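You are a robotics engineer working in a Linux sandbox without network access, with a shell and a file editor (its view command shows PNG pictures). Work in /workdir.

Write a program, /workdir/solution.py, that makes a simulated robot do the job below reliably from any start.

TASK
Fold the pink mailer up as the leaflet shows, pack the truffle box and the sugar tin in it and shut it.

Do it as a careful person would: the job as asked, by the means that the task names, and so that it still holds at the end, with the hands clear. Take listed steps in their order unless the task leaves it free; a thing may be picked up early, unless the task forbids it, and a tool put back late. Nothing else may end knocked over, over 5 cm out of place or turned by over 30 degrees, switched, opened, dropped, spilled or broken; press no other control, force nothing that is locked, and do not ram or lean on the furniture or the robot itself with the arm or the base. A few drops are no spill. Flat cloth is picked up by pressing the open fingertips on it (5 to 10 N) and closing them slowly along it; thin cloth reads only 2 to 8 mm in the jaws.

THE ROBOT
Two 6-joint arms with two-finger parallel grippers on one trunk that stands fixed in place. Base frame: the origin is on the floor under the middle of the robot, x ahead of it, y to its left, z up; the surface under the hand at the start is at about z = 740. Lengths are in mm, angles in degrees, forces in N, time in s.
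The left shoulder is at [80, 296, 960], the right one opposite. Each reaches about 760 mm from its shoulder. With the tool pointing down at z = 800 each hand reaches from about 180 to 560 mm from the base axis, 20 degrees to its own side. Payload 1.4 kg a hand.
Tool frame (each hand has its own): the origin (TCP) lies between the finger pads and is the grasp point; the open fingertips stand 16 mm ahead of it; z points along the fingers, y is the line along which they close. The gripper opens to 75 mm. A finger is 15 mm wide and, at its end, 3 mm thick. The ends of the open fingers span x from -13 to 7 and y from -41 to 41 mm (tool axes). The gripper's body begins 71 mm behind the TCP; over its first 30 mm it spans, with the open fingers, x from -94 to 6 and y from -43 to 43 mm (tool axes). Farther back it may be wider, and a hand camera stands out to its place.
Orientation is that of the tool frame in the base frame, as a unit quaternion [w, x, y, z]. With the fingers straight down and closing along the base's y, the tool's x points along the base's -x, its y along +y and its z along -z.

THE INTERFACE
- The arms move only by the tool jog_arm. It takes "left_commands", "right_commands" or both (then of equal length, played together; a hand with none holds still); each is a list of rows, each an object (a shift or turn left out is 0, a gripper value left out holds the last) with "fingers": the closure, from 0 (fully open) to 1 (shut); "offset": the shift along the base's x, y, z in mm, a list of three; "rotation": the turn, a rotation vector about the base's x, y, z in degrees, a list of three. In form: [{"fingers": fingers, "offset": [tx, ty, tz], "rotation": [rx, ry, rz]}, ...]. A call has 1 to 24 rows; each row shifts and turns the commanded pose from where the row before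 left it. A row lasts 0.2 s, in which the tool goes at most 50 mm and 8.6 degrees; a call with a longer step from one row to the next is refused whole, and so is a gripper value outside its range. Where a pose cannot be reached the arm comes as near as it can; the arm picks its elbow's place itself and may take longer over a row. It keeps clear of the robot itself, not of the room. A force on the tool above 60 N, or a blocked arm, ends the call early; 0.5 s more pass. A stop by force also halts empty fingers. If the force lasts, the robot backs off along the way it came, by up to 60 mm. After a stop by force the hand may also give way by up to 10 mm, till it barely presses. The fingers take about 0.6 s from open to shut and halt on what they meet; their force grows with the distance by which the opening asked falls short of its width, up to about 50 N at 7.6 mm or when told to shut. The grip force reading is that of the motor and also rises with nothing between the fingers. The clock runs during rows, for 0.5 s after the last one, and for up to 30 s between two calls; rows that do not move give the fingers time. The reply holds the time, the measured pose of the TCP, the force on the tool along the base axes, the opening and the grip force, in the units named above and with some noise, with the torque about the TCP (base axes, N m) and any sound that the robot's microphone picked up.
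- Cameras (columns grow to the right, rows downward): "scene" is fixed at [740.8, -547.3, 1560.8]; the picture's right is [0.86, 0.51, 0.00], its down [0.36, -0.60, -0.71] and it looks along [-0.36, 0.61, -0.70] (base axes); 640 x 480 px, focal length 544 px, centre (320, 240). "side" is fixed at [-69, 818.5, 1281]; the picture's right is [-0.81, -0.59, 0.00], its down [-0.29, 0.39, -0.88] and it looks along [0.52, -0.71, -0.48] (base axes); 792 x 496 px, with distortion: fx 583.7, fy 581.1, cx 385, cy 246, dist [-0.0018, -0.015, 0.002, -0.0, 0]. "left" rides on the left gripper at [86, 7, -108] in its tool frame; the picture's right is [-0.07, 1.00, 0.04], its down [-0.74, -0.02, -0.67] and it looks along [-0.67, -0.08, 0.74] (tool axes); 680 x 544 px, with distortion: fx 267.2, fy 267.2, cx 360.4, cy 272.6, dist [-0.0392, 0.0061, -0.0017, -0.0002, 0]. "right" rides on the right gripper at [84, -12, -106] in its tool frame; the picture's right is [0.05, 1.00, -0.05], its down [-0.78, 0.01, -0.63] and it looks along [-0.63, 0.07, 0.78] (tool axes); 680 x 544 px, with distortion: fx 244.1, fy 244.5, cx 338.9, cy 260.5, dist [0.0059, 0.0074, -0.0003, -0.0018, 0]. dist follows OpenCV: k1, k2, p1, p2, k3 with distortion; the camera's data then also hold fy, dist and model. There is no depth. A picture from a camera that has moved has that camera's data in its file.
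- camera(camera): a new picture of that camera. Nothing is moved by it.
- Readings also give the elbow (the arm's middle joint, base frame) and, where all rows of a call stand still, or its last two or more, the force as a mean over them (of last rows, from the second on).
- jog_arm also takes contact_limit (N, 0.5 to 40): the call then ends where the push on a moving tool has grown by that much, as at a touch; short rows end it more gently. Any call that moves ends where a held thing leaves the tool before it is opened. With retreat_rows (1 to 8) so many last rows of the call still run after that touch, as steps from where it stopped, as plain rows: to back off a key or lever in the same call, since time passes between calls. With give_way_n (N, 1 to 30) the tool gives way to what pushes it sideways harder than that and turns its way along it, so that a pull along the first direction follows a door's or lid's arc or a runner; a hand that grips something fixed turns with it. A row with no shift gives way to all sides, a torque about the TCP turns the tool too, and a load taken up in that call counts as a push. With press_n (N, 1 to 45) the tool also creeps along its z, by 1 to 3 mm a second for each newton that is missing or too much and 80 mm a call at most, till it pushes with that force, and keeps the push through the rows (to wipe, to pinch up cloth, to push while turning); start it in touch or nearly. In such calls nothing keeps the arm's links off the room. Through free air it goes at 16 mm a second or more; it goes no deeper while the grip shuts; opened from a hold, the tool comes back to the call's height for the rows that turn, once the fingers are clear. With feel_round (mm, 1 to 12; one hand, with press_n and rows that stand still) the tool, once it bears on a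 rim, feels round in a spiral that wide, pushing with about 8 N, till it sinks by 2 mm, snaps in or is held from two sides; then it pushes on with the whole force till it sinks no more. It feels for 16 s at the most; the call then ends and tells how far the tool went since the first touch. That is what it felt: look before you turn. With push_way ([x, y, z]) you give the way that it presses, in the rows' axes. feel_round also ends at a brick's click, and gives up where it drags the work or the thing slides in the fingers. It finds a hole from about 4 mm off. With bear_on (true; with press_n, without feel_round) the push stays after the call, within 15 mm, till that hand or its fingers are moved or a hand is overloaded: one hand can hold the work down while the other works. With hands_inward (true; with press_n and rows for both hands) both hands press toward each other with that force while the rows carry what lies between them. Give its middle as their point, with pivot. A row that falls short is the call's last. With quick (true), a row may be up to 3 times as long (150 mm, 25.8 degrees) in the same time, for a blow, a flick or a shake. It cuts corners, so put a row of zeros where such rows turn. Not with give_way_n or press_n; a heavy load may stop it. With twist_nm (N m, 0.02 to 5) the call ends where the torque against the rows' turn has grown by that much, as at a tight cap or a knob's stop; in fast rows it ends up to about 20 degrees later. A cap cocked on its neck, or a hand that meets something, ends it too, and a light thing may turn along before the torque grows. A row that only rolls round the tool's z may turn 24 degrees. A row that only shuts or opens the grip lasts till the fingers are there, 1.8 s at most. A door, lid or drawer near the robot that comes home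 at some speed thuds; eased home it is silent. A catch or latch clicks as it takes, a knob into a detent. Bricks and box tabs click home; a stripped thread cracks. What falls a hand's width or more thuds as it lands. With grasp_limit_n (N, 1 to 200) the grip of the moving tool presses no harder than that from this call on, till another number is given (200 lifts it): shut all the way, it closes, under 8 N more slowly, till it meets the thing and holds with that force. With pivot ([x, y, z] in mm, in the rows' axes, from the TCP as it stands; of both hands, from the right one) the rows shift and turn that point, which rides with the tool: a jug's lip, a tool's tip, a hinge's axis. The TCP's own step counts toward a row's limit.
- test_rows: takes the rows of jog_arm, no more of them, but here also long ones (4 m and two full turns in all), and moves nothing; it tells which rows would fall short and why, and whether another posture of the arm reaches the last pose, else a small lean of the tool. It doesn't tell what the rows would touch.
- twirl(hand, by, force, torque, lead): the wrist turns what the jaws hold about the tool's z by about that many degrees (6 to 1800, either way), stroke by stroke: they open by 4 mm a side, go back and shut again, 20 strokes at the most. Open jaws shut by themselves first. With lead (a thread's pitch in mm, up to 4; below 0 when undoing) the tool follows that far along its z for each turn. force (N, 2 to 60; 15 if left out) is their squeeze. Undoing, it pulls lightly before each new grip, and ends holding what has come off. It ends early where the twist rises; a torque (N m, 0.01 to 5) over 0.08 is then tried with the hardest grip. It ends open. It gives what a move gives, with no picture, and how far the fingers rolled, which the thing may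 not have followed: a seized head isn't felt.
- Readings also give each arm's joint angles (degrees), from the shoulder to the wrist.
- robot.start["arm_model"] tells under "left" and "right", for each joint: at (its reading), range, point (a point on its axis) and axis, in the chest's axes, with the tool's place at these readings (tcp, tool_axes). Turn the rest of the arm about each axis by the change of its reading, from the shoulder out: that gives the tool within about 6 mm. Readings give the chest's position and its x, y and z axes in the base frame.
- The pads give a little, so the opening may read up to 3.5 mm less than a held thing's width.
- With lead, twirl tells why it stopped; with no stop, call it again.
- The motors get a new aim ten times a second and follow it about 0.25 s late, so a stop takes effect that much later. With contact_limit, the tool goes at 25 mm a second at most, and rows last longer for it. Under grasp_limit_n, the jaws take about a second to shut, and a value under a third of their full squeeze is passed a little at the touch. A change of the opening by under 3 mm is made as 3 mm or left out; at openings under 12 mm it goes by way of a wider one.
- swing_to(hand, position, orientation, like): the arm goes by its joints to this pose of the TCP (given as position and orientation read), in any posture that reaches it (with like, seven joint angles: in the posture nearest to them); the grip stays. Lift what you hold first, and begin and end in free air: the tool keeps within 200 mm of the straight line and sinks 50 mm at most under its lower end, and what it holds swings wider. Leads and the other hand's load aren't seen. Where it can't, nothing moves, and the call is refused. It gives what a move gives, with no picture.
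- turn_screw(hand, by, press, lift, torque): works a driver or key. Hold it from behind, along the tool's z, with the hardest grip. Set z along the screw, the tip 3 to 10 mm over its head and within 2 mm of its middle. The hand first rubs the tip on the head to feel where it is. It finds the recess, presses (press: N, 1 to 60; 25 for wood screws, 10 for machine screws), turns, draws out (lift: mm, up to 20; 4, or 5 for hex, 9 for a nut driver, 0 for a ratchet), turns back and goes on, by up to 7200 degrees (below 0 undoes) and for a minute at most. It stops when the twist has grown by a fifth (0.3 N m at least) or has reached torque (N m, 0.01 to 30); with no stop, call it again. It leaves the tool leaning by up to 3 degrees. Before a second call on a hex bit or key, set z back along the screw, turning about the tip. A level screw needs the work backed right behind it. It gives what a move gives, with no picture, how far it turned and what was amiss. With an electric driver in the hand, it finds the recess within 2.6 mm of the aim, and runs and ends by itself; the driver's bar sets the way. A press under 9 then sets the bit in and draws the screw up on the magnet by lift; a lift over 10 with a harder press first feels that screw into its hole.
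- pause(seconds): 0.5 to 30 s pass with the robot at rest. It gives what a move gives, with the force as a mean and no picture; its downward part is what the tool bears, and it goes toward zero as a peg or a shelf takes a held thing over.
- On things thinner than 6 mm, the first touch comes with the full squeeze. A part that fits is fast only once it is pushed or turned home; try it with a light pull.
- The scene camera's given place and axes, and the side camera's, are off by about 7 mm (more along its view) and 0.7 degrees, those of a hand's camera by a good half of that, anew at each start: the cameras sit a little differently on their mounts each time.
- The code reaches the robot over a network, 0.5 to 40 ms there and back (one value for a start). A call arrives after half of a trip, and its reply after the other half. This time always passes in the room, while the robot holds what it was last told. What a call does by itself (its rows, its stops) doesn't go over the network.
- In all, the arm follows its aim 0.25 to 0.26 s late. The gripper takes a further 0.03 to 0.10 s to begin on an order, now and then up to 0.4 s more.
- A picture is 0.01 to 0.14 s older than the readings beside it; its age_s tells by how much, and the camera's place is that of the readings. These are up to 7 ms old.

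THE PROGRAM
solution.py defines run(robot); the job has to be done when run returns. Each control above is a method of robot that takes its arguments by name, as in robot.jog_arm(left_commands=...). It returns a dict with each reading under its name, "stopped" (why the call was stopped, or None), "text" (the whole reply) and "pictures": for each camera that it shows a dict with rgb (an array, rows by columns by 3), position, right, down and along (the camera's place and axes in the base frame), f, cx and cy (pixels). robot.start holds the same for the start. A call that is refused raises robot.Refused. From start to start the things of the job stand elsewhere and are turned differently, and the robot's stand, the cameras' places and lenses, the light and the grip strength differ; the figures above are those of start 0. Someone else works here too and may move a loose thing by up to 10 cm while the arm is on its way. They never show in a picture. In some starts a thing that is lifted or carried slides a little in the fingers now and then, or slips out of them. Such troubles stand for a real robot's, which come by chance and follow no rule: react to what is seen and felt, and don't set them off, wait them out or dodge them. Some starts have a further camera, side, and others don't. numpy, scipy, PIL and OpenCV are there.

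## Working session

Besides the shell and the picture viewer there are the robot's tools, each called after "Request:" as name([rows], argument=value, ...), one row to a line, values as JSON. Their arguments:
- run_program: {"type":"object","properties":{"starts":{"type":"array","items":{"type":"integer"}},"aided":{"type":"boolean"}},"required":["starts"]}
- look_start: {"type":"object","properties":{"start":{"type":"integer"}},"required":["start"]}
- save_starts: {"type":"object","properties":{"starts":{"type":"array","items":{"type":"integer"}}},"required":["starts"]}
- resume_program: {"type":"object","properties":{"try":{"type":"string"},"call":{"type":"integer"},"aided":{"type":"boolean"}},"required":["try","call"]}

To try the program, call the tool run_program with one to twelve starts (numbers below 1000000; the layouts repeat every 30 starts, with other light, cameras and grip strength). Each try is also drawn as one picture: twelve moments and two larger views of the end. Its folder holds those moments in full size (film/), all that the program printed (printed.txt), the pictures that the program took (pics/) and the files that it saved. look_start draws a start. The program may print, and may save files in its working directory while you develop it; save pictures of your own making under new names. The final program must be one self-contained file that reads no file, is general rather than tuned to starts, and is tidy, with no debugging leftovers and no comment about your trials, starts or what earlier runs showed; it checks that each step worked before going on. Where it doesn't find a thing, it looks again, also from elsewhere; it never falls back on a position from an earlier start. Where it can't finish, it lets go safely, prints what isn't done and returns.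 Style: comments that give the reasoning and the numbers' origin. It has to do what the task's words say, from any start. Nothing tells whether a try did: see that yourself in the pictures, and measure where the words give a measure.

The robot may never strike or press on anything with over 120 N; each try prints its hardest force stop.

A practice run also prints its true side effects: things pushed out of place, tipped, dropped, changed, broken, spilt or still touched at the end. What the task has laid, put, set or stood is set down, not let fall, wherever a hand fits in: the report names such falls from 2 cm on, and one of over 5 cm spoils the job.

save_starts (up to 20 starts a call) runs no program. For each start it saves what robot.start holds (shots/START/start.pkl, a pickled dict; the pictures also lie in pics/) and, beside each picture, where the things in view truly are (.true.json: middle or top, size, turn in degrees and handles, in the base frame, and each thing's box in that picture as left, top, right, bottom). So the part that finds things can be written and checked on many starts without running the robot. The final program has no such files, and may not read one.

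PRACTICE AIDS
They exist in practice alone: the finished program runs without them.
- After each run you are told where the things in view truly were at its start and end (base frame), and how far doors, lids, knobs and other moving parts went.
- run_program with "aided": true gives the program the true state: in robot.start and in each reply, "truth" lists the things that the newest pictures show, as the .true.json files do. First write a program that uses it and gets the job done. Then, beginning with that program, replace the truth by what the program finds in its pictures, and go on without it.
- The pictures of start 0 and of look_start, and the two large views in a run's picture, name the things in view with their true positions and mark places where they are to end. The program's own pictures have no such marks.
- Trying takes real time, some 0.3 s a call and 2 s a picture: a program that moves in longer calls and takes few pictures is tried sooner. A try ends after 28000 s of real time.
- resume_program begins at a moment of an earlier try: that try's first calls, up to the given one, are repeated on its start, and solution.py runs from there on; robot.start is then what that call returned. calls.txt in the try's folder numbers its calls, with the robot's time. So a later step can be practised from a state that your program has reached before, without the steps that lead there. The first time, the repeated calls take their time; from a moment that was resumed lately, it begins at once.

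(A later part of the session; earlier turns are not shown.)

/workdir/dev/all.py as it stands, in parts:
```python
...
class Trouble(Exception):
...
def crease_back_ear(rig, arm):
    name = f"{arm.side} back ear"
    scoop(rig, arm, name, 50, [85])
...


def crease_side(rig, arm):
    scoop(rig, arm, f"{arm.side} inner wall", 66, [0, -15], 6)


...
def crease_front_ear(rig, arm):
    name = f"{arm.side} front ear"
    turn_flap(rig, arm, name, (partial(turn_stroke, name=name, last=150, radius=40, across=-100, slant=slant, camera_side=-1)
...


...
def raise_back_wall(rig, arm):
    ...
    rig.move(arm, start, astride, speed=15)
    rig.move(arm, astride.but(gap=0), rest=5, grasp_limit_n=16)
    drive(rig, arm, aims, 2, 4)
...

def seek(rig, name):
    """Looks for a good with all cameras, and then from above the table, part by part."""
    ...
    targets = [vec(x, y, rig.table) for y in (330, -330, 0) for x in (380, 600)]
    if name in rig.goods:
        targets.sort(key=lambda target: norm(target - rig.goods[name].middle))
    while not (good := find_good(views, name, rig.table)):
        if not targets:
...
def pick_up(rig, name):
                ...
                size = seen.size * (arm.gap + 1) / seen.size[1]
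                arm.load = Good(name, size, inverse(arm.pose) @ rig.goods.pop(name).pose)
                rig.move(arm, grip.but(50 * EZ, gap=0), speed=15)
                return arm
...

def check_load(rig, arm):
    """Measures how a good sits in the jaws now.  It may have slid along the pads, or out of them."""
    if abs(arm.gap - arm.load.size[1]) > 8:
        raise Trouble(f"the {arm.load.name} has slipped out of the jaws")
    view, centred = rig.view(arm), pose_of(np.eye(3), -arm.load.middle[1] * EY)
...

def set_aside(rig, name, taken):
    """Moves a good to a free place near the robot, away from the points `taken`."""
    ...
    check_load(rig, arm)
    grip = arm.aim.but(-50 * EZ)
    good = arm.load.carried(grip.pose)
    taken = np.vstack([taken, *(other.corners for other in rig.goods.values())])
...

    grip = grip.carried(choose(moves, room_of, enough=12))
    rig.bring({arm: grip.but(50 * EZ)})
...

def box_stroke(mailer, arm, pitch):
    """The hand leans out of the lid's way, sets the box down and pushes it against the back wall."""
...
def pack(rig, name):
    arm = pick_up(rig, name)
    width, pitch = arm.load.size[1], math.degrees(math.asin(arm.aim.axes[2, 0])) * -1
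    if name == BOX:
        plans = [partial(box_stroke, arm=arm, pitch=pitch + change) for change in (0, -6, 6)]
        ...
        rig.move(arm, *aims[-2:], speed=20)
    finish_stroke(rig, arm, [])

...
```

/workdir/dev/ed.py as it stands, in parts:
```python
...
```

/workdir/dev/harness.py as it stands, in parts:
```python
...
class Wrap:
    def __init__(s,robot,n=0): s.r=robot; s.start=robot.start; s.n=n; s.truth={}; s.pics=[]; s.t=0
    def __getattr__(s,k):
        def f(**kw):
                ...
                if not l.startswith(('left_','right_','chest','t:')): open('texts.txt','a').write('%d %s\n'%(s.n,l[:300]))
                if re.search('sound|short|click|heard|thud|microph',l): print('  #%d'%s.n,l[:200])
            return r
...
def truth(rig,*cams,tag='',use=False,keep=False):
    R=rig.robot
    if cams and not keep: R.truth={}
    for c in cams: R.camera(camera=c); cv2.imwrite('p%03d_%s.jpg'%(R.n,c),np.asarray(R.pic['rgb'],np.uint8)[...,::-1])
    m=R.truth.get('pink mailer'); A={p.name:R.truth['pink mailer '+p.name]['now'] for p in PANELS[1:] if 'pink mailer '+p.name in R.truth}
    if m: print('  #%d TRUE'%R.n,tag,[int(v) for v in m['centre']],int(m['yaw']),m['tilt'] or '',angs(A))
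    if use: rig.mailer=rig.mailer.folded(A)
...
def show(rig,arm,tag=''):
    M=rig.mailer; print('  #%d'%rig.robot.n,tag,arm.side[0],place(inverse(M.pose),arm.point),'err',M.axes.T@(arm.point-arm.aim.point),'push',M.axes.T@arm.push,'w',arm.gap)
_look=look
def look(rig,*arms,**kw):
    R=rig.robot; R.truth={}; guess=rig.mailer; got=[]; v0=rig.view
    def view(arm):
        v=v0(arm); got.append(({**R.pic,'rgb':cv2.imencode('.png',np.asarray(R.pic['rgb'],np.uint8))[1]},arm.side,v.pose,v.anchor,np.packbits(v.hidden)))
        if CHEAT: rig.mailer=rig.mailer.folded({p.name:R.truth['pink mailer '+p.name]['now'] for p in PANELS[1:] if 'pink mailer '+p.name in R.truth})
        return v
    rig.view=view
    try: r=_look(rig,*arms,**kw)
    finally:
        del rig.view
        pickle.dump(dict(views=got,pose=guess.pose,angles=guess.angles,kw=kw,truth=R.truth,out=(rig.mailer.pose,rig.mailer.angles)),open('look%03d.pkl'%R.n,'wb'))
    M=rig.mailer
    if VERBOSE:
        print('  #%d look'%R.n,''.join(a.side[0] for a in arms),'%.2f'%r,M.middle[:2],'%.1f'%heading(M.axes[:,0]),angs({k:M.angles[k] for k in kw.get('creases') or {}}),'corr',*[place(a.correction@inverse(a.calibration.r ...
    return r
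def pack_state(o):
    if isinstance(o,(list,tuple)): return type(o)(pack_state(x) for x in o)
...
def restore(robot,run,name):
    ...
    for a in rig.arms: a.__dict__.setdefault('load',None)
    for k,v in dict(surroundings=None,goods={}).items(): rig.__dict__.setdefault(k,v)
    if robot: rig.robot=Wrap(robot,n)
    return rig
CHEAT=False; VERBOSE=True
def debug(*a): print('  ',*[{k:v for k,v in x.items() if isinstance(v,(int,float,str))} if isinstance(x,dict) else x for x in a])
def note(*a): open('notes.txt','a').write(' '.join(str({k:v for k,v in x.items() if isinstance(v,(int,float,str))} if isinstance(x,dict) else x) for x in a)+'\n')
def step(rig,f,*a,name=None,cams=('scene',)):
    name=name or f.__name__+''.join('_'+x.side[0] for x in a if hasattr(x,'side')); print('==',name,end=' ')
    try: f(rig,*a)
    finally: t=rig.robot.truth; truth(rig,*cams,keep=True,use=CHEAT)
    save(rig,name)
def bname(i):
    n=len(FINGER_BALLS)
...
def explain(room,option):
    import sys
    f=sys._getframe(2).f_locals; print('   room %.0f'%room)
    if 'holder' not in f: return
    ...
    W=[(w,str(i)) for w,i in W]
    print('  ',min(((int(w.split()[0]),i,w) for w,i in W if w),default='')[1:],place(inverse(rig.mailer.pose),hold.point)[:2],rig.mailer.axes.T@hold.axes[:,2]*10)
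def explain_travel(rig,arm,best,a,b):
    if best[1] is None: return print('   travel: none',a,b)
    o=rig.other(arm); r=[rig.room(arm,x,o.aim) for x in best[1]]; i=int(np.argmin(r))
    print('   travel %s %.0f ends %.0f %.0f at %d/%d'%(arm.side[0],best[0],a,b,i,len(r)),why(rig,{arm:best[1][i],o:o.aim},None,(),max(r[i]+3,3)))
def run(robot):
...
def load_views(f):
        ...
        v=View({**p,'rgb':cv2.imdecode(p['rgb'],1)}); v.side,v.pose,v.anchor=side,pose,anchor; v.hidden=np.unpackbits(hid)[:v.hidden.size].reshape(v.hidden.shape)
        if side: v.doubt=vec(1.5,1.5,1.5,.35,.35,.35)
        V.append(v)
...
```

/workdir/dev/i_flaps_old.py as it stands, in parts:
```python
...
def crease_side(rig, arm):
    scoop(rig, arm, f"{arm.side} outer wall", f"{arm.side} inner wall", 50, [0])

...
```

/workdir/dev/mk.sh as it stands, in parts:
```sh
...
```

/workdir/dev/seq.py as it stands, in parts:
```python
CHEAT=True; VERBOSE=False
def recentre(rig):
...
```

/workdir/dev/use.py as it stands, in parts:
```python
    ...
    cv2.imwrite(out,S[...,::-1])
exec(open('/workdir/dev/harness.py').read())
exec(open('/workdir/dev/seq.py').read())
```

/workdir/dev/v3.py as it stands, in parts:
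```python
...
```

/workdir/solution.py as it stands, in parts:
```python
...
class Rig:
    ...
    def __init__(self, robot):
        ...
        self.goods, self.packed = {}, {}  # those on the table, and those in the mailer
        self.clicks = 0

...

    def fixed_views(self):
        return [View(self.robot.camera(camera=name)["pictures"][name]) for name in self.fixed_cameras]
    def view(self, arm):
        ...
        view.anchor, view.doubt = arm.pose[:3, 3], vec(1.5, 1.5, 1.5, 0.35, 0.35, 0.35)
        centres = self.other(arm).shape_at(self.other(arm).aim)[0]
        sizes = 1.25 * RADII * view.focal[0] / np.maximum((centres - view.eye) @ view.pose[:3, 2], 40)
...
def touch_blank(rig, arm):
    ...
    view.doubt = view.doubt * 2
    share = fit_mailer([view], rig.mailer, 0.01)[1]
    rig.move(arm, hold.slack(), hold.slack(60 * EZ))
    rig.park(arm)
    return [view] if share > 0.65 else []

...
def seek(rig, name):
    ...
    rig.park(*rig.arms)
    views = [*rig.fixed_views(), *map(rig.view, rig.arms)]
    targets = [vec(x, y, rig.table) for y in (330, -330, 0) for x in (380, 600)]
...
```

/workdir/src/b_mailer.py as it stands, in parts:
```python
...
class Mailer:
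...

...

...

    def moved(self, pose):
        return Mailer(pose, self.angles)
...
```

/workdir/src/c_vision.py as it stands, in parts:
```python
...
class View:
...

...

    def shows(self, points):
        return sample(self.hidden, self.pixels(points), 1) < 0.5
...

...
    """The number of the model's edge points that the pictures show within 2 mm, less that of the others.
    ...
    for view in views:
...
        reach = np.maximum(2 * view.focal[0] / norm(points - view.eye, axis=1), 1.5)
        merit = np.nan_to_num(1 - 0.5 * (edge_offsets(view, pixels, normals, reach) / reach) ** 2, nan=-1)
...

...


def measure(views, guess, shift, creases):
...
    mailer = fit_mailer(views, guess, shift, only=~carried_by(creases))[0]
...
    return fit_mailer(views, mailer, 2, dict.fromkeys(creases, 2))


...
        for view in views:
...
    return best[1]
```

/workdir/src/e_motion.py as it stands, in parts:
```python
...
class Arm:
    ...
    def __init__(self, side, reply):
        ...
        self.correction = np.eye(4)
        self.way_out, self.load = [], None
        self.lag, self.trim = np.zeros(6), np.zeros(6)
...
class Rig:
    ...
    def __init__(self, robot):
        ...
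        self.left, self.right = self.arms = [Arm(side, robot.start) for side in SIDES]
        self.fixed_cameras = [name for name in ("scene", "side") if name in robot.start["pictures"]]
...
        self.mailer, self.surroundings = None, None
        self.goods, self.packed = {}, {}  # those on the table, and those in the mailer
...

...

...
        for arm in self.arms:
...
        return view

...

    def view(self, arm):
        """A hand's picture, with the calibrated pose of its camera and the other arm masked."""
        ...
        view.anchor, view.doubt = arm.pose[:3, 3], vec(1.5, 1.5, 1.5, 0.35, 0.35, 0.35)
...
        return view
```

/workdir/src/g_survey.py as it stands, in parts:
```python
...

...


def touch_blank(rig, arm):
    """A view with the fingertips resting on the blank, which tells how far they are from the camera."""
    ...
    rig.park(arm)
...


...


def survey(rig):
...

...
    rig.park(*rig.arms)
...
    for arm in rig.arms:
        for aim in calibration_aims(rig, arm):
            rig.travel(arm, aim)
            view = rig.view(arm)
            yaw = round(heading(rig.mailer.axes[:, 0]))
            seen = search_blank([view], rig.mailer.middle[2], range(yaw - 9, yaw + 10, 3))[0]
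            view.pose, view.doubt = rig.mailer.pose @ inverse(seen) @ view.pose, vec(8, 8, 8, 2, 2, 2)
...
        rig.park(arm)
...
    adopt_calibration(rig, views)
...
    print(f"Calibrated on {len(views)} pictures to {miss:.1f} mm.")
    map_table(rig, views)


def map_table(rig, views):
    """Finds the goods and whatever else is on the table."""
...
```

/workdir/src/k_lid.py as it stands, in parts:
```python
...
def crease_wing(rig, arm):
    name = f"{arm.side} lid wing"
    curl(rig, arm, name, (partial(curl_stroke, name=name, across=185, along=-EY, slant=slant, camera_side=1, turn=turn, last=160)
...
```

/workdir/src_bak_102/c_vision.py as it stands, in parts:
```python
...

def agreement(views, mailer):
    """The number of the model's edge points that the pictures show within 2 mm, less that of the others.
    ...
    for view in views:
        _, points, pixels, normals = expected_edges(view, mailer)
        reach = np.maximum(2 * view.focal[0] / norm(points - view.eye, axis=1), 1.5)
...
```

```bash
cd /workdir/dev; cp -r ../src ../src_bak_102
cat > p.py <<'E'
from ed import sub
sub('b_','''    def moved(self, pose):''','''    def bend(self, name):
        """A crease's angle.  The two creases of a wall's narrow top count as one."""
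        return self.angles[name] + (self.angles[PANEL[name].parent] if "inner" in name else 0)

    def bent(self, name, angle):
        top = np.interp(angle, (0, 35, 100, 180), (0, 3, 30, 90))
        return self.folded({PANEL[name].parent: top, name: angle - top} if "inner" in name else {name: angle})

    def moved(self, pose):''')
sub('c_',('def measure(','\n\n# ---') if False else ('def measure(',None),'''RANGES = {"front wall": (0, 110), "back wall": (0, 93), "lid": (-12, 92), "tuck flap": (-6, 124), "front ear": (-70, 120),
          "back ear": (0, 120), "outer wall": (0, 90), "inner wall": (0, 180), "lid wing": (-6, 120)}


def measure(views, guess, shift, creases):
    """Like fit_mailer, for creases that may stand anywhere in their ranges.  Parents must come first."""
    mailer = fit_mailer(views, guess, shift, only=~carried_by(creases))[0]
    for k, name in enumerate(creases):
        only = ~carried_by(creases[k + 1:])
        angles = steps(*RANGES[name.removeprefix("left ").removeprefix("right ")], 1 if name in ("back wall", "lid") else 2)
        mailer = max((mailer.bent(name, angle) for angle in angles),
                     key=lambda state: agreement(views, state, only) - 0.08 * abs(state.bend(name) - guess.bend(name)))
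    return fit_mailer(views, mailer, 2, dict.fromkeys(creases, 2))


def search_mailer(views, guess):
    """Where the mailer, folded as it is, has pink inside its outline and none round it."""
    shifts = vec(*itertools.product(range(-128, 129, 8), range(-128, 129, 8), [0]))
    best = (-np.inf, guess)
    for turn in range(-48, 49, 4):
        turned, votes = guess.moved(motion(vec(0, 0, 0, 0, 0, turn), guess.middle) @ guess.pose), 0
        rim = np.vstack([place(turned.frames[i], point) for i, point in zip(OUTLINE[0][::6], OUTLINE[1][::6])])
        probes = (rim[:, None] + 12 * vec(EX, -EX, EY, -EY)).reshape(-1, 3)
        for view in views:
            inside = turned.first_hit(view.eye, probes - view.eye)[0] >= 0
            pink = sample((2 * view.pink - 1) * (view.hidden == 0), view.pixels(probes + shifts[:, None]), 0)
            votes = votes + pink @ np.where(inside, 1, -3)
        if votes.max() > best[0]:
            best = votes.max(), turned.moved(pose_of(np.eye(3), shifts[votes.argmax()]) @ turned.pose)
    return best[1]


''','def agreement(views, mailer):','def agreement(views, mailer, only):','_, points, pixels, normals = expected_edges(view, mailer)\n','_, points, pixels, normals = expected_edges(view, mailer, only)\n',
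'''    def shows(self, points):''','''    def hide(self, centres, radii):
        sizes = 1.25 * radii * self.focal[0] / np.maximum((centres - self.eye) @ self.pose[:3, 2], 40)
        for pixel, size in zip(self.pixels(centres), sizes):
            cv2.circle(self.hidden, tuple(int(c) for c in pixel), int(size) + 2, 1, -1)

    def shows(self, points):''')
sub('e_','''        self.fixed_cameras = [name for name in ("scene", "side") if name in robot.start["pictures"]]
''','''        self.fixed_cameras = [name for name in ("scene", "side") if name in robot.start["pictures"]]
        self.fixed_poses = {}
''','self.clicks = 0','self.clicks, self.latched = 0, []',
('    def fixed_views(self):','    def view(self, arm):'),'''    def fixed_view(self, name):
        """A fixed camera's picture, with its calibrated pose once that is known, and the arms masked."""
        view = View(self.robot.camera(camera=name)["pictures"][name])
        if name in self.fixed_poses:
            view.pose, view.anchor, view.doubt = self.fixed_poses[name], self.mailer.middle, vec(1, 1, 1, 0.3, 0.3, 0.2)
        for arm in self.arms:
            view.hide(arm.shape_at(arm.aim)[0], RADII)
        return view

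    def all_views(self):
        return [*map(self.fixed_view, self.fixed_cameras), *map(self.view, self.arms)]

''',('        centres = self.other(arm).shape_at','        return view\n'),'''        view.hide(self.other(arm).shape_at(self.other(arm).aim)[0][GRIPPER:], RADII[GRIPPER:])
''')
sub('g_',('def survey(rig):',None),'''def blank_in_scene(rig):
    view = rig.fixed_view("scene")
    return fit_mailer([view], Mailer(search_blank([view], 741.5)[0]), 15)[0].pose


def survey(rig):
    """Finds the blank, calibrates arms and cameras on it, and maps the table."""
    def check_still():
        if norm(change_between(first_seen, blank_in_scene(rig))) > 8:
            raise Trouble("the blank has moved")

    pose, score = search_blank(rig.all_views(), 741.5)
    if score < 0.4:
        raise Trouble("the flat blank is not to be seen")
    rig.mailer, views = Mailer(pose), []
    rig.park(*rig.arms)
    first_seen = blank_in_scene(rig)
    for arm in rig.arms:
        for aim in calibration_aims(rig, arm):
            rig.travel(arm, aim)
            view = rig.view(arm)
            yaw = round(heading(rig.mailer.axes[:, 0]))
            seen = search_blank([view], rig.mailer.middle[2], range(yaw - 9, yaw + 10, 3))[0]
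            view.pose, view.doubt = rig.mailer.pose @ inverse(seen) @ view.pose, vec(8, 8, 8, 2, 2, 2)
            views += fitted(view, rig.mailer)
        rig.park(arm)
    check_still()
    if min(sum(view.side == side for view in views) for side in SIDES) < 5:
        raise Trouble("too few pictures show the blank clearly")
    adopt_calibration(rig, views)
    touches = [view for arm in rig.arms for view in touch_blank(rig, arm)]
    check_still()
    miss = adopt_calibration(rig, views, touches)
    print(f"Calibrated on {len(views)} pictures to {miss:.1f} mm.")
    map_table(rig, views)


def map_table(rig, views):
    """Finds the goods and whatever else is on the table."""
    now = [*map(rig.view, rig.arms)]
    for name in rig.fixed_cameras:
        view = rig.fixed_view(name)
        view.doubt = view.doubt * 2
        if fitted(view, rig.mailer):
            rig.fixed_poses[name] = view.pose
            now.append(view)
    for name in (BOX, TIN):
        if good := find_good(views + now, name, rig.table):
            rig.goods[name] = good
        else:
            seek(rig, name)
    earlier = list(rig.goods.values())
    follow_goods(rig, now)
    rig.surroundings = Surroundings(views + now, rig.mailer, [*earlier, *rig.goods.values()])


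def follow_goods(rig, views):
    """Notes where a good has gone if someone has moved it."""
    for name, good in rig.goods.items():
        seen = find_good(views, name, rig.table)
        if seen and 20 < norm(seen.middle - good.middle) < 130:
            debug("moved", name, good.middle, seen.middle)
            rig.goods[name] = seen


def look(rig, *arms, shift=4, creases=()):
    """Measures the mailer anew from where these hands are, and corrects their own places by the same fit."""
    views = [*map(rig.view, arms), *map(rig.fixed_view, ["scene"] if creases else [])]
    given = [view.pose for view in views]
    mailer, share = measure(views, rig.mailer, shift, creases) if creases else fit_mailer(views, rig.mailer, shift)
    if share < 0.5:
        raise Trouble("the mailer is not as it was expected")
    rig.mailer = mailer
    for arm, view, pose in zip(arms, views, given):
        arm.correction = view.pose @ inverse(pose) @ arm.calibration.root
    follow_goods(rig, views[len(arms):])
    return share


def relocate(rig, creases):
    """Finds the mailer anew, first from afar and then with both hands' cameras on it."""
    rig.park(*rig.arms)
    views = rig.all_views()
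    rig.mailer = measure(views, search_mailer(views, rig.mailer), 8, creases)[0]
    follow_goods(rig, views)
    for arm in rig.arms:
        aims = (sighting(rig.mailer.point(0, 20, 60), tool_axes(180 + turn * arm.sign, (-lean, -lean * arm.sign)), distance)
                for distance in (340, 380, 300) for lean in (10, 20, 0) for turn in (45, 20, 70))
        rig.travel(arm, choose(aims, lambda aim: [rig.room(arm, aim, rig.other(arm).aim)], enough=25))
    look(rig, *rig.arms, shift=8, creases=creases)


''','''    share = fit_mailer([view], rig.mailer, 0.01)[1]
''','','return [view] if share > 0.65 else []','return fitted(view, rig.mailer)',
'def touch_blank(','''def fitted(view, blank):
    """Fits a view's pose to the blank.  Gives the view in a list, which is empty if it does not fit."""
    fit_mailer([view], blank, 0.01)
    return [view] if fit_mailer([view], blank, 0.01)[1] > 0.65 else []


def touch_blank(''')
sub('j1','[*rig.fixed_views(), *map(rig.view, rig.arms)]','rig.all_views()')
E
python p.py; cat > v4.py <<'E'
from v1 import *
rng=np.random.default_rng(1); A=[];B=[]
for f in sorted(glob.glob('/workdir/runs/088_start13/look*.pkl')):
    V,d=load_views(f); M0=Mailer(d['pose'],d['angles']); M0=M0.folded(tr(d)) if d['kw'].get('creases') else M0
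    M,s=fit_mailer(V,M0,4); A.append('%.2f/%.0f'%(s,norm(M.middle-M0.middle)))
    V,d=load_views(f); a=rng.uniform(0,360); r=rng.uniform(25,80); M1=M0.moved(motion(vec(r*cos(a),r*sin(a),0,0,0,0),M0.middle)@M0.pose); M,s=fit_mailer(V,M1,4)
    B.append('%.2f/%.0f'%(s,norm(M.middle-M0.middle)))
print(*A); print(*B)
E
python v4.py
```

```text
0.18/4 0.98/26 0.98/15 0.97/12 0.98/9 0.98/5 0.88/3 0.85/1 0.81/1 0.86/1 0.94/2 0.94/1 0.93/1 0.91/1 0.90/3 0.92/1 0.93/2 0.87/1 0.87/0 0.80/2 0.95/3 0.94/2 0.91/1 0.93/2 0.93/1 0.93/1 0.88/1 0.89/1 0.78/1 0.83/2 0.87/1 0.82/8 0.86/3 0.40/1 0.70/2 0.66/11 0.89/3 0.83/1 0.83/2 0.86/2 0.63/1 0.74/2 0.88/6 0.87/7 0.81/5 0.68/4
0.04/82 0.02/80 0.16/42 0.10/42 0.93/9 0.16/53 0.05/67 0.14/50 0.04/47 0.22/30 0.25/35 0.07/74 0.13/64 0.07/39 0.06/74 0.08/34 0.06/72 0.08/69 0.03/49 0.12/28 0.04/69 0.03/38 0.21/54 0.05/69 0.04/70 0.00/68 0.07/72 0.29/17 0.07/77 0.07/50 0.24/20 0.14/62 0.07/40 0.05/56 0.10/79 0.23/48 0.08/46 0.10/25 0.01/73 0.04/72 0.25/36 0.17/27 0.25/28 0.59/16 0.09/42 0.30/14
```

```bash
cd /workdir/dev; cat > p.py <<'E'
from ed import sub
sub('g_','if share < 0.5:','if share < 0.45:')
sub('h_',('    if holding:\n        rig.travel','    return [aim for aim, _ in plan'),'''    if holding:
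        rig.travel(arm, stages[0][0])
        look(rig, arm)
    else:
        rig.bring({holder: above, arm: stages[0][0]})
        look(rig, arm, holder)
        if not is_at(rig, before.pose, 2.5):
            raise Trouble("the mailer has moved")
        above, hold = (aim.carried(rig.mailer.pose @ inverse(before.pose)) for aim in (above, hold))
        holder.way_out = [hold.slack(), hold.slack().but(gap=above.gap), above]
        rig.move(holder, *holder.way_out[::-1], hold, speed=15)
''','''def let_go(rig, holder):
    rig.move(holder, *holder.way_out, speed=20)
''','''def let_go(rig, holder):
    way_out, holder.way_out = holder.way_out, []
    rig.move(holder, *way_out, speed=20)


def finish_stroke(rig, arm, expected):
    """Lets go, and measures the creases that are expected to have come to rest at new angles."""
    let_go(rig, rig.other(arm))
    for name, angle in expected.items():
        rig.mailer = rig.mailer.bent(name, angle)
    look(rig, arm, rig.other(arm), creases=list(expected))
''')
sub('i_',('def finish_stroke','def holds_for'),'',
'''def scoop(rig, arm, name, last, acrosses, seconds=0.5, push=6.8):
    """Lifts a flat flap off the table."""
''','''def scoop(rig, arm, name, last, acrosses, seconds):
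    """Lifts a flat flap off the table.  That takes up to 3 N, so with a friction of 0.6 a push of 5 N.  From
    about 10 N on the soft fingertip rides up over the edge.  A further attempt tries another push."""
    push = (6.8, 8.4, 5.6, 10, 7.5)[rig.attempt % 5]
''','''    work(rig, arm, *aims[highest + 1:], speed=20)
    finish_stroke(rig, arm, [name])''','''    work(rig, arm, *aims[highest + 1:], speed=20)
    finish_stroke(rig, arm, {name: 0.47 * last})''',
'''    while (missing := last - rig.mailer.angle_to(name, arm.point)) > 1 and arm.aim.force[2] > -35:
        rig.move(arm, arm.aim.but(force=arm.aim.force - max(missing, 2) * EZ))''','''    while (missing := last - rig.mailer.angle_to(name, arm.point)) > 1 and arm.aim.force[2] > -34:
        rig.move(arm, arm.aim.but(force=arm.aim.force + np.clip(missing, 2, 10) * down))''',
'''    # Beyond 135 degrees the front wall's ears meet the sides, and each degree takes about a newton more.
''','''    # Beyond 135 degrees the front wall's ears meet the sides, and each degree takes about a newton more.
    # The push slants as far as the table's friction allows, or the fingertip would slide toward the crease.
    down = rig.mailer.way(*-EZ - 0.25 * PANEL[name].away)
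''',
'''    work(rig, arm, *aims[deepest + 1:], speed=20)
    finish_stroke(rig, arm, [name])''','''    work(rig, arm, *aims[deepest + 1:], speed=20)
    finish_stroke(rig, arm, {name: 0.6 * last})''',
('def crease_back_ear','def crease_side'),'''def lift_back_ear(rig, arm):
    scoop(rig, arm, f"{arm.side} back ear", 50, [85], 1)


def crease_back_ear(rig, arm):
    fold_over(rig, arm, f"{arm.side} back ear", 148, [85], 5)


''',
'''    finish_stroke(rig, arm, walls)''','''    finish_stroke(rig, arm, {walls[0]: 49, walls[2]: rig.mailer.bend(walls[2])})''',
('def turn_flap','def ear_grip'),'''def crease_front_ear(rig, arm):
    name = f"{arm.side} front ear"
    plans = (partial(turn_stroke, name=name, last=150, slant=slant) for slant in (15, 22, 8, 0, 30))
    start, astride, straight, *aims = set_up(rig, arm, plans, [name], partial(floor_holds, columns=(70, 130)))
    deepest = int(np.argmax([norm(rotvec_of(aim.axes @ start.axes.T)) for aim in aims]))
    rig.move(arm, start, astride, straight, speed=15)
    rig.move(arm, aims[0], rest=3)
    work(rig, arm, *aims[:deepest + 1])
    rig.robot.pause(seconds=6)
    show(rig, arm); truth(rig, arm.side)
    work(rig, arm, *aims[deepest + 1:])
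    finish_stroke(rig, arm, {"front wall": min(rig.mailer.angles["front wall"], 92), name: 88})


''',
('def turn_stroke','    def stage(angle, gap, off=0):'),'''def turn_stroke(mailer, name, last, slant):
    """Takes an upright ear by its faces from above and turns it round its crease.  A pure twist does not
    tip the wall that it hangs on.  The wrist slants away from the crease."""
    panel = PANEL[name]
    z, x = EY * cos(slant) - panel.away * sin(slant), -panel.away * cos(slant) - EY * sin(slant)

''','panel.spot(radius, across) + HALF_CARD * EZ, on=name) - off','panel.spot(40, -100) + HALF_CARD * EZ, on=name) - off',
'look(rig, *rig.arms, creases={"front wall": 8})','look(rig, *rig.arms, creases=["front wall"])',
'    for angle in steps(first, 48, 4):','    for angle in steps(first, max(48, first + 4), 4):',
('    ear = f"{arm.side} back ear"\n    plans = (partial(pull_stroke','def plumb_stroke'),'''    ear, half_way = f"{arm.side} back ear", max(48, rig.mailer.angles["back wall"] + 4)
    plans = (partial(pull_stroke, side=arm.side, slant=slant) for slant in (0, 8, 16, 24))
    start, astride, *aims = set_up(rig, arm, plans, [ear])
    rig.move(arm, start, astride, speed=15)
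    rig.move(arm, astride.but(gap=0), rest=5, grasp_limit_n=16)
    drive(rig, arm, aims, 2, 4)
    work(rig, arm, aims[-1].but(force=-5 * EZ), grasp_limit_n=200)
    rig.mailer = rig.mailer.folded({"back wall": half_way, ear: 90})
    let_go(rig, rig.other(arm))
    rig.park(rig.other(arm))
    # With the lid off the table there may be room for the tray at a better place.
    if not is_at(rig, goal := work_place(rig), 1.5):
        slide(rig, {arm: arm.aim}, moves_to(rig, goal))
    show(rig, arm); truth(rig, "scene")
    rig.move(arm, *(tilted(rig, arm.aim, angle, 12) for angle in steps(0, 92 - half_way, 6)))
    show(rig, arm); truth(rig, "scene")
    # With the ear on the base the wall leans in by 2 degrees, and the wings would be in the side walls' way.
    rig.move(arm, Aim(arm.point, arm.pose[:3, :3], 0, PAD, -6 * EZ))
    rig.mailer = rig.mailer.folded({"back wall": 92})
    hold_back_wall(rig, arm)
    show(rig, arm); truth(rig, "scene")


def tilted(rig, aim, angle, press):
    """An aim that is turned round the back wall's crease and presses down."""
    turn = motion(np.r_[0, 0, 0, rig.mailer.way(angle, 0, 0)], rig.mailer.point(0, WALL_Y, 0))
    return aim.carried(turn).but(force=-press * EZ)


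def hold_back_wall(rig, arm):
    hold = tilted(rig, arm.aim, 88 - rig.mailer.angles["back wall"], 7)
    rig.move(arm, hold, speed=4)
    rig.mailer = rig.mailer.folded({"back wall": 88})
    arm.way_out = [hold.slack(), *[hold.slack().but(gap=30)] * 2, hold.slack(-50 * hold.axes[:, 2]).but(gap=30)]


''',
('def plumb_front_wall','def roll_stroke'),'''def plumb_walls(rig, arm):
    plans = (partial(plumb_stroke, side=arm.side, lean=lean) for lean in (10, 16, 22, 30))
    start, astride, grip = set_up(rig, arm, plans, ["front wall"], creases=["back wall"])
    debug("back wall", rig.mailer.angles["back wall"]); truth(rig, "scene")
    for _ in range(3):
        if abs(rig.mailer.angles["back wall"] - 87.5) < 2:
            break
        hold_back_wall(rig, rig.other(arm))
        look(rig, arm, creases=["back wall"])
        debug("back wall", rig.mailer.angles["back wall"]); truth(rig, "scene")
    rig.move(arm, start, astride, grip, speed=15, rest=2)
    rig.move(arm, astride, astride, start)
    rig.mailer = rig.mailer.folded({"front wall": min(rig.mailer.angles["front wall"], 88)})


''',
'''    corners = [first, vec(90, first[1] + 6, first[2] + 12), vec(90, 16, 66), vec(90, 16, 130), vec(90, 55, 125)]
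''','''    corners = [*np.maximum.accumulate([first, (90, first[1] + 6, first[2] + 12), (90, 16, 66), (90, 16, 130)]), (90, 55, 125)]
''',
'''        raise Trouble(f"the tabs of the {arm.side} wall did not click")
''','''        raise Trouble(f"the tabs of the {arm.side} wall did not click")
    rig.latched.append(arm.side)


def astride_stroke(mailer, side):
    grip = wall_grip(mailer, side, 44, 8)
    return [(grip.but(70 * EZ - 30 * grip.axes[:, 2]), mailer), (grip, mailer)]


def close_side(rig, arm):
    """Until one side is closed, the other hand has to keep the back wall up."""
    holder = rig.other(arm)
    if rig.mailer.bend(f"{arm.side} inner wall") > 155:
        holds = wall_holds if rig.latched else floor_holds
        rig.move(arm, *set_up(rig, arm, [partial(astride_stroke, side=arm.side)], side_panels(arm.side), holds))
    else:
        if not rig.latched:
            raise_back_wall(rig, holder)
            plumb_walls(rig, arm)
        roll_side(rig, arm)
    latch_side(rig, arm)
    if holder.side in rig.latched:  # Now that the walls are square, the first side's top can be pressed level.
        rig.move(holder, palm_press(rig, holder, 12, 4), palm_press(rig, holder, 30, 4), speed=15, rest=4)
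    rig.mailer = rig.mailer.folded(dict.fromkeys(["front wall", "back wall", *side_panels(arm.side)], 90))
    finish_stroke(rig, arm, {"lid": 0})
''')
sub('h_','touching, holds=floor_holds):','touching, holds=floor_holds, creases=()):','        look(rig, arm)\n','        look(rig, arm, creases=creases)\n','        look(rig, arm, holder)\n','        look(rig, arm, holder, creases=creases)\n')
sub('k_','finish_stroke(rig, arm, [name, "lid"])','finish_stroke(rig, arm, {"lid": 0, name: rest})','def curl(rig, arm, name, plans, seconds):','def curl(rig, arm, name, plans, rest):','    rig.robot.pause(seconds=seconds)','    rig.robot.pause(seconds=6)',
'for turn in (88, 78)), 6)','for turn in (88, 78)), 93)','for across in (20, 0)), 5)','for across in (20, 0)), 64)','finish_stroke(rig, arm, ["lid"])','finish_stroke(rig, arm, {"lid": 91, "tuck flap": 90})')
sub('j2','def work_place(rig, mailer, distance=BEST_DISTANCE):','def work_place(rig):','    around, card = rig.surroundings, contour(mailer)\n    ends','    mailer, around, card = rig.mailer, rig.surroundings, contour(rig.mailer)\n    ends','abs(x - distance)','abs(x - BEST_DISTANCE)',
'def route_to(','''def moves_to(rig, goal):
    return [pose @ inverse(rig.mailer.pose) for pose in glide(rig.mailer.pose, goal)]


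def route_to(''',
'''    goods = np.vstack([good.corners[:len(COMPASS):2] for good in rig.goods.values()])
''','','20 * (cdist(goods, swept).min() < 15), route, swept','20 * in_way, route, swept',
'''        return len(poses) + 5''','''        in_way = sum(cdist(good.corners[:len(COMPASS):2], swept).min() < 15 for good in rig.goods.values())
        return len(poses) + 5''',
'moves = [pose @ inverse(rig.mailer.pose) for pose in glide(rig.mailer.pose, poses[count - 1])]','moves = moves_to(rig, poses[count - 1])',
'''        look(rig, *rig.arms)
        holds =''','''        look(rig, *rig.arms)
        if not is_at(rig, poses[0], 2.5):
            continue
        holds =''',
('def slide_tray',None),'''def lead_to(rig, goal, slack=1):
    """Slides the mailer by its upright front wall."""
    for _ in range(3):
        if is_at(rig, goal, slack):
            return
        mailer, moves = rig.mailer, moves_to(rig, goal)

        def room_of(option):
            arm, lean = option
            for state in (mailer, mailer.moved(goal)):
                yield from (rig.room(arm, aim, None, state, ["front wall"]) for aim, _ in plumb_stroke(state, arm.side, lean))

        arm, lean = choose(itertools.product(nearest_arms(rig, mailer.middle), (10, 20, 30, 40)), room_of)
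        rig.park(rig.other(arm))
        rig.travel(arm, plumb_stroke(mailer, arm.side, lean)[0][0])
        look(rig, arm)
        (start, _), (astride, _), (grip, _) = plumb_stroke(rig.mailer, arm.side, lean)
        moves = moves_to(rig, goal)
        rig.move(arm, start, astride, grip, speed=15, rest=2)
        slide(rig, {arm: grip}, moves)
        rig.move(arm, *(aim.carried(moves[-1]) for aim in (grip, astride, astride, start)))
        look(rig, arm, shift=8, creases=["front wall"])


def settle(rig):
    """Brings the mailer to its place if it is not there, after clearing the goods from its way and from
    that of the fingers."""
    goal = work_place(rig)
    route, swept = ([], place(rig.mailer.pose, contour(rig.mailer))) if is_at(rig, goal, 2) else route_to(rig, goal)
    ends = [(x * sign, y, 0) for side, sign in SIDES.items() if f"{side} outer wall" in rig.mailer.lying()
            for x in (240, 262) for y in range(-45, 46, 15)]
    taken = np.vstack([swept, *(place(goal, end) for end in ends)])
    if route: debug("route", [(p[:2, 3], round(heading(p[:, 0]))) for p in route])
    for name, good in list(rig.goods.items()):
        if cdist(good.corners, taken).min() < (15 if route else 6):
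            set_aside(rig, name, taken)
    for pose in route:
        (lead_to if rig.mailer.angles["front wall"] > 70 else drag_to)(rig, pose, 1 if pose is goal else 2)


''')
E
python p.py; cat > ../src/m_job.py <<'E'
# ------------------------------------------------------------------------------------------------
# The job.  Each step has a test, made from what was last seen, heard or felt, and the next thing to
# do is always the first step that fails its test.
# ------------------------------------------------------------------------------------------------

ATTEMPTS = 5


class Step:
    """What to do, the test for its being done, and the creases that are in doubt if it goes wrong."""

    def __init__(self, text, action, is_done, creases=()):
        self.text, self.action, self.is_done, self.creases = text, action, is_done, creases
        self.attempts = 0


def job_steps(rig):
    def fold(verb, name, least, action, arm, others=()):
        creases = sorted([name, *others], key=INDEX.get)
        return Step(f"{verb} the {name}", partial(action, rig, arm), lambda: rig.mailer.bend(name) >= least, creases)

    for arm in rig.arms:
        yield fold("lift", f"{arm.side} back ear", 10, lift_back_ear, arm)
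        yield fold("fold", f"{arm.side} back ear", 74, crease_back_ear, arm)
    yield fold("lift", "front wall", 10, lift_front_wall, rig.left)
    yield fold("fold", "front wall", 76, crease_front_wall, rig.right)
    for arm in rig.arms:
        yield fold("fold", f"{arm.side} front ear", 74, crease_front_ear, arm, ["front wall"])
    for arm in rig.arms:
        yield fold("lift", f"{arm.side} inner wall", 22, crease_side, arm)
    for arm in rig.arms:
        yield fold("raise", f"{arm.side} outer wall", 36, raise_side, arm, [f"{arm.side} inner wall"])
    for arm in rig.arms[::-1]:
        yield Step(f"close the {arm.side} side", partial(close_side, rig, arm), partial(rig.latched.count, arm.side),
                   ["front wall", "back wall", f"{arm.side} outer wall", f"{arm.side} inner wall"])
    for name in (BOX, TIN):
        yield Step(f"pack the {name}", partial(pack, rig, name), partial(rig.packed.get, name))
    for arm in rig.arms[::-1]:
        yield fold("fold", f"{arm.side} lid wing", 83, crease_wing, arm, ["lid"])
    yield fold("fold", "tuck flap", 54, crease_tuck, rig.right, ["lid"])
    yield fold("shut", "lid", 87, close_lid, rig.right, ["tuck flap"])


def withdraw(rig, arm):
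    """Stops pushing, opens the jaws unless they carry a good, and backs away from the card."""
    if arm.way_out:
        return let_go(rig, arm)
    here = Aim(place(arm.pose, TIP), arm.pose[:3, :3], arm.told_gap)
    free = here.but(gap=max(here.gap, min(arm.gap + 24, OPEN)))
    ways = (length * unit(up * EZ - here.axes[:, 2]) for length in (90, 50, 20, 0) for up in (0.8, 0, 3))
    away = choose(map(free.but, ways), lambda aim: [arm.shape_at(aim)[2]])
    near = rig.mailer.distance(arm.shape_at(here)[0][:FINGERS]).min() < 20 or here.point[2] < rig.table + 25
    rig.move(arm, here, *([free, free, away] if near else []), speed=15, **({} if arm.load else {"grasp_limit_n": 200}))


def recover(rig, creases):
    """Frees the hands after a mishap and finds out how things stand."""
    dropped = [lose_load(rig, arm) for arm in rig.arms if arm.load and not is_held(arm)]
    for arm in sorted(rig.arms, key=lambda arm: len(arm.way_out)):
        withdraw(rig, arm)
    relocate(rig, creases)
    for name in dropped:
        find_dropped(rig, name)


def persist(action, *arguments):
    """Tries an action a few times, and passes on the last trouble."""
    for left in range(2, -1, -1):
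        try:
            return action(*arguments)
        except Trouble as trouble:
            if not left:
                raise
            print(f"Trying again: {trouble}.")


def do_job(rig, job):
    persist(survey, rig)
    while step := next((step for step in job if not step.is_done()), None):
        if step.attempts == ATTEMPTS:
            raise Trouble(f"{ATTEMPTS} attempts to {step.text} have failed")
        rig.attempt, step.attempts = step.attempts, step.attempts + 1
        try:
            attempt(rig, step)
        except Trouble as trouble:
            print(f"Could not {step.text}: {trouble}.")
            persist(recover, rig, step.creases)


def attempt(rig, step):
    for arm in rig.arms:
        if arm.load and step.text != f"pack the {arm.load.name}":
            put_back(rig, arm)
    if not any(arm.load for arm in rig.arms):
        settle(rig)
    step.action()


def clear_hands(rig):
    for arm in sorted(rig.arms, key=lambda arm: len(arm.way_out)):
        withdraw(rig, arm)
    for arm in rig.arms:
        if arm.load:
            put_back(rig, arm)
    rig.park(*rig.arms)


def run(robot):
    rig = Rig(robot)
    job = list(job_steps(rig))
    try:
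        do_job(rig, job)
        print("The mailer is folded, packed and shut.")
    except (Trouble, robot.Refused) as trouble:
        undone = [step.text for step in job if not (rig.mailer and step.is_done())]
        print(f"Giving up: {trouble}. Not done: {', '.join(undone)}.")
    try:
        if rig.mailer:
            persist(clear_hands, rig)
    except (Trouble, robot.Refused) as trouble:
        print(f"The hands could not be taken clear: {trouble}.")
E
printf '\n\n' >> ../src/k_lid.py; tail -c 200 ../src/k_lid.py | cat -A | tail -4
```

```text
    work(rig, arm, *aims[-2:], speed=10)$
    finish_stroke(rig, arm, {"lid": 91, "tuck flap": 90})$
$
$
```

```bash
cd /workdir/dev; cat > p.py <<'E'
from ed import sub
sub('m_',('def attempt(rig, step):','def run('),'''def clear_hands(rig):
    for arm in sorted(rig.arms, key=lambda arm: len(arm.way_out)):
        withdraw(rig, arm)
    for arm in rig.arms:
        if arm.load:
            set_down(rig, arm, arm.taken_at)
    rig.park(*rig.arms)


''','            attempt(rig, step)\n','            settle(rig)\n            step.action()\n',
('    dropped = [lose','def persist'),'''    for arm in rig.arms:
        if arm.load and not is_held(arm):
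            rig.dropped[arm.load.name], arm.load = arm.load.carried(arm.pose), None
    clear_hands(rig)
    relocate(rig, creases)
    for good in list(rig.dropped.values()):
        find_dropped(rig, good)
        del rig.dropped[good.name]


''')
sub('e_','self.goods, self.packed = {}, {}  # those on the table, and those in the mailer','self.goods, self.packed, self.dropped = {}, {}, {}  # on the table, in the mailer, and yet to be found again',
'self.clicks, self.latched = 0, []','self.clicks, self.latched, self.attempt = 0, [], 0','self.way_out, self.load = [], None','self.way_out, self.load, self.taken_at = [], None, None')
sub('j1','''                arm.load = Good(name, size, inverse(arm.pose) @ rig.goods.pop(name).pose)
                rig.move(arm, grip.but(50 * EZ, gap=0), speed=15)''','''                arm.load, arm.taken_at = Good(name, size, inverse(arm.pose) @ rig.goods.pop(name).pose), grip.but(gap=arm.gap)
                rig.move(arm, arm.taken_at.but(25 * EZ), speed=15)''',
'def check_load(','''def is_held(arm):
    return abs(arm.gap - arm.load.size[1]) < 8


def check_load(''','    if abs(arm.gap - arm.load.size[1]) > 8:\n','    if not is_held(arm):\n',
'def set_aside(','''def set_down(rig, arm, grip):
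    rig.bring({arm: grip.but(25 * EZ)})
    rig.move(arm, grip.but(force=-1.5 * EZ), speed=12)
    free = grip.but(gap=min(OPEN, grip.gap + 20))
    release(rig, arm, rig.goods, free, free, free.but(50 * EZ))


def find_dropped(rig, good):
    """A good has slipped out of the jaws.  If that was over the tray and it shows in there, it is packed."""
    inside = [pixel for view in map(rig.view, rig.arms) for outline in blobs(view, good.name)
              for pixel in view.on_level(outline, rig.table + 20)
              if PANEL["base"].beyond(place(inverse(rig.mailer.pose), pixel)) < -10 and cv2.contourArea(outline) > 200]
    if len(rig.latched) == 2 and inside and PANEL["base"].beyond(place(inverse(rig.mailer.pose), good.middle)) < 30:
        rig.packed[good.name] = good
    else:
        seek(rig, good.name, good.middle)


def set_aside(''','''    grip = arm.aim.but(-50 * EZ)
''','''    grip = arm.taken_at
''',('    grip = grip.carried(choose(moves','def box_stroke'),'''    set_down(rig, arm, grip.carried(choose(moves, room_of, enough=12)))


''','def seek(rig, name):','def seek(rig, name, near):','''    if name in rig.goods:
        targets.sort(key=lambda target: norm(target - rig.goods[name].middle))
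''','''    targets.sort(key=lambda target: norm(target - near))
''','            seek(rig, name)\n','            seek(rig, name, good.middle)\n','finish_stroke(rig, arm, [])','finish_stroke(rig, arm, {})',
'    width, pitch = arm.load.size[1], math.degrees(math.asin(arm.aim.axes[2, 0])) * -1\n','    pitch = -math.degrees(math.asin(arm.aim.axes[2, 0]))\n')
sub('g_','seek(rig, name)','seek(rig, name, rig.mailer.middle)')
H='/workdir/dev/harness.py'
sub(H,('_look=look','def pack_state'),'''_look=look
def tangles(R): return {p.name:R.truth['pink mailer '+p.name]['now'] for p in PANELS[1:] if 'pink mailer '+p.name in R.truth}
def look(rig,*arms,**kw):
    R=rig.robot; R.truth={}; guess=rig.mailer; got=[]
    def spy(f):
        def g(a):
            v=f(a); got.append(({**R.pic,'rgb':cv2.imencode('.png',np.asarray(R.pic['rgb'],np.uint8),[cv2.IMWRITE_PNG_COMPRESSION,1])[1]},getattr(a,'side',None),v.pose,v.anchor,np.packbits(v.hidden))); return v
        return g
    rig.view,rig.fixed_view=spy(rig.view),spy(rig.fixed_view); r=0
    try: r=_look(rig,*arms,**kw)
    finally:
        del rig.view,rig.fixed_view
        pickle.dump(dict(views=got,pose=guess.pose,angles=guess.angles,kw=kw,truth=R.truth,out=(rig.mailer.pose,rig.mailer.angles)),open('look%03d.pkl'%R.n,'wb'))
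        M=rig.mailer; T=M.folded(tangles(R))
        debug('#%d look'%R.n,''.join(a.side[0] for a in arms),'%.2f'%r,M.middle[:2],'%.1f'%heading(M.axes[:,0]),*['%s=%.0f'%(SHORT[k],M.bend(k))+('(%+.0f)'%(M.bend(k)-T.bend(k)) if R.truth else '') for k in kw.get('creases') or {}])
    return r
''',('def step(','def bname'),'''_Step=Step.__init__
def _si(s,text,action,is_done,creases=()):
    def act():
        rig=action.args[0]; name=''.join(w[0] for w in text.split() if w!='the'); debug('==',text,rig.attempt)
        try: action()
        finally:
            if rig.robot.start.get('truth') is not None: truth(rig,'scene',keep=True)
        save(rig,name+(str(rig.attempt) if rig.attempt else ''))
        if not is_done(): print('not done:',text,angs({k:rig.mailer.angles[k] for k in creases}))
        if name==UNTIL: raise SystemExit(0)
    _Step(s,text,act,is_done,creases)
Step.__init__=_si; UNTIL=None
_survey=survey
def survey(rig):
    if rig.surroundings is None: _survey(rig); save(rig,'cal')
def go(rig):
    global Rig; R0=Rig; Rig=lambda robot:rig
    try: _run(rig.robot)
    finally: Rig=R0
_Tr=Trouble.__init__
def _ti(s,t): _Tr(s,t); debug('TROUBLE',t,*[f.name for f in traceback.extract_stack()[-7:-1]])
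Trouble.__init__=_ti
''',"def run(robot):\n    try: main","_run=run\ndef run(robot):\n    try: main",
"def debug(*a): print('  ',*[{k:v for k,v in x.items() if isinstance(v,(int,float,str))} if isinstance(x,dict) else x for x in a])",
"""def debug(*a):
    t=re.sub(' +',' ',' '.join(str({k:v for k,v in x.items() if isinstance(v,(int,float,str))} if isinstance(x,dict) else x) for x in a)).replace('[ ','[')
    open('log.txt','a').write(t+'\\n')
    if VERBOSE: print(t)""",
"    if m: print('  #%d TRUE'","    if m: debug('  #%d TRUE'","M=rig.mailer; print('  #%d'%rig.robot.n,tag,arm.side[0]","M=rig.mailer; debug('  #%d'%rig.robot.n,tag,arm.side[0]",
"    R=rig.robot\n    if cams and","    R=rig.robot\n    if R.start.get('truth') is None: return {}\n    if cams and",
"print('   room %.0f'%room)","debug('   room %.0f'%room,sys._getframe(2).f_code.co_name)","    print('  ',min(((int(w","    debug('  ',min(((int(w","return print('   travel: none'","return debug('   travel: none'","    print('   travel %s","    debug('   travel %s",
"s.r=robot; s.start=robot.start;","s.r=robot; s.start=robot.start; s.Refused=robot.Refused;",
"if re.search('sound|short|click|heard|thud|microph',l): print(","if re.search('sound|short|click|heard|thud|microph',l): debug(",
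"dict(surroundings=None,goods={}).items()","dict(surroundings=None,goods={},packed={},dropped={},latched=[],attempt=0,fixed_poses={}).items()",
"        if side: v.doubt=vec(1.5,1.5,1.5,.35,.35,.35)","        v.doubt=vec(1.5,1.5,1.5,.35,.35,.35) if side else vec(1,1,1,.3,.3,.2)","CHEAT=False; VERBOSE=True","VERBOSE=False")
E
python p.py; echo "" > seq.py; cat > e.py <<'E'
def main(robot): go(Rig(Wrap(robot)))
E
cp e.py e_full.py; ./mk.sh; cat > v5.py <<'E'
from v1 import *
import os; os.chdir('/tmp')
rng=np.random.default_rng(1)
for s in range(0,30,3):
    st=start(s); V=[View(p) for p in st['pictures'].values()]; P,sc=search_blank(V,741.5); print(s,'%.2f'%sc,end=' ')
    M0=Mailer(P); a=rng.uniform(0,360); M1=M0.moved(motion(vec(100*cos(a),100*sin(a),0,0,0,rng.uniform(-40,40)),M0.middle)@P)
    t=time.time(); M=search_mailer(V,M1); print(change_between(P,M.pose)[[0,1,5]],'%.1fs'%(time.time()-t))
E
python v5.py
```

```text
0 0.89 [-3.7  0.6  0. ] 9.1s
3 0.87 [-2.3 -1.3 -0.1] 9.1s
6 0.95 [-5.9 -3.5  1.9] 9.1s
9 0.84 [-1.1 -8.3  0.7] 8.9s
12 0.89 [ 0.8 -6.7  2.2] 9.3s
15 0.90 [ -5.8 -12.    3.1] 9.1s
18 0.90 [-0.  -0.3 -0.9] 9.5s
21 0.86 [-8.8 -1.5  0.3] 8.9s
24 0.88 [2.6 2.6 0.2] 8.8s
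27 0.90 [-3.2  7.8 -3. ] 8.8s
```

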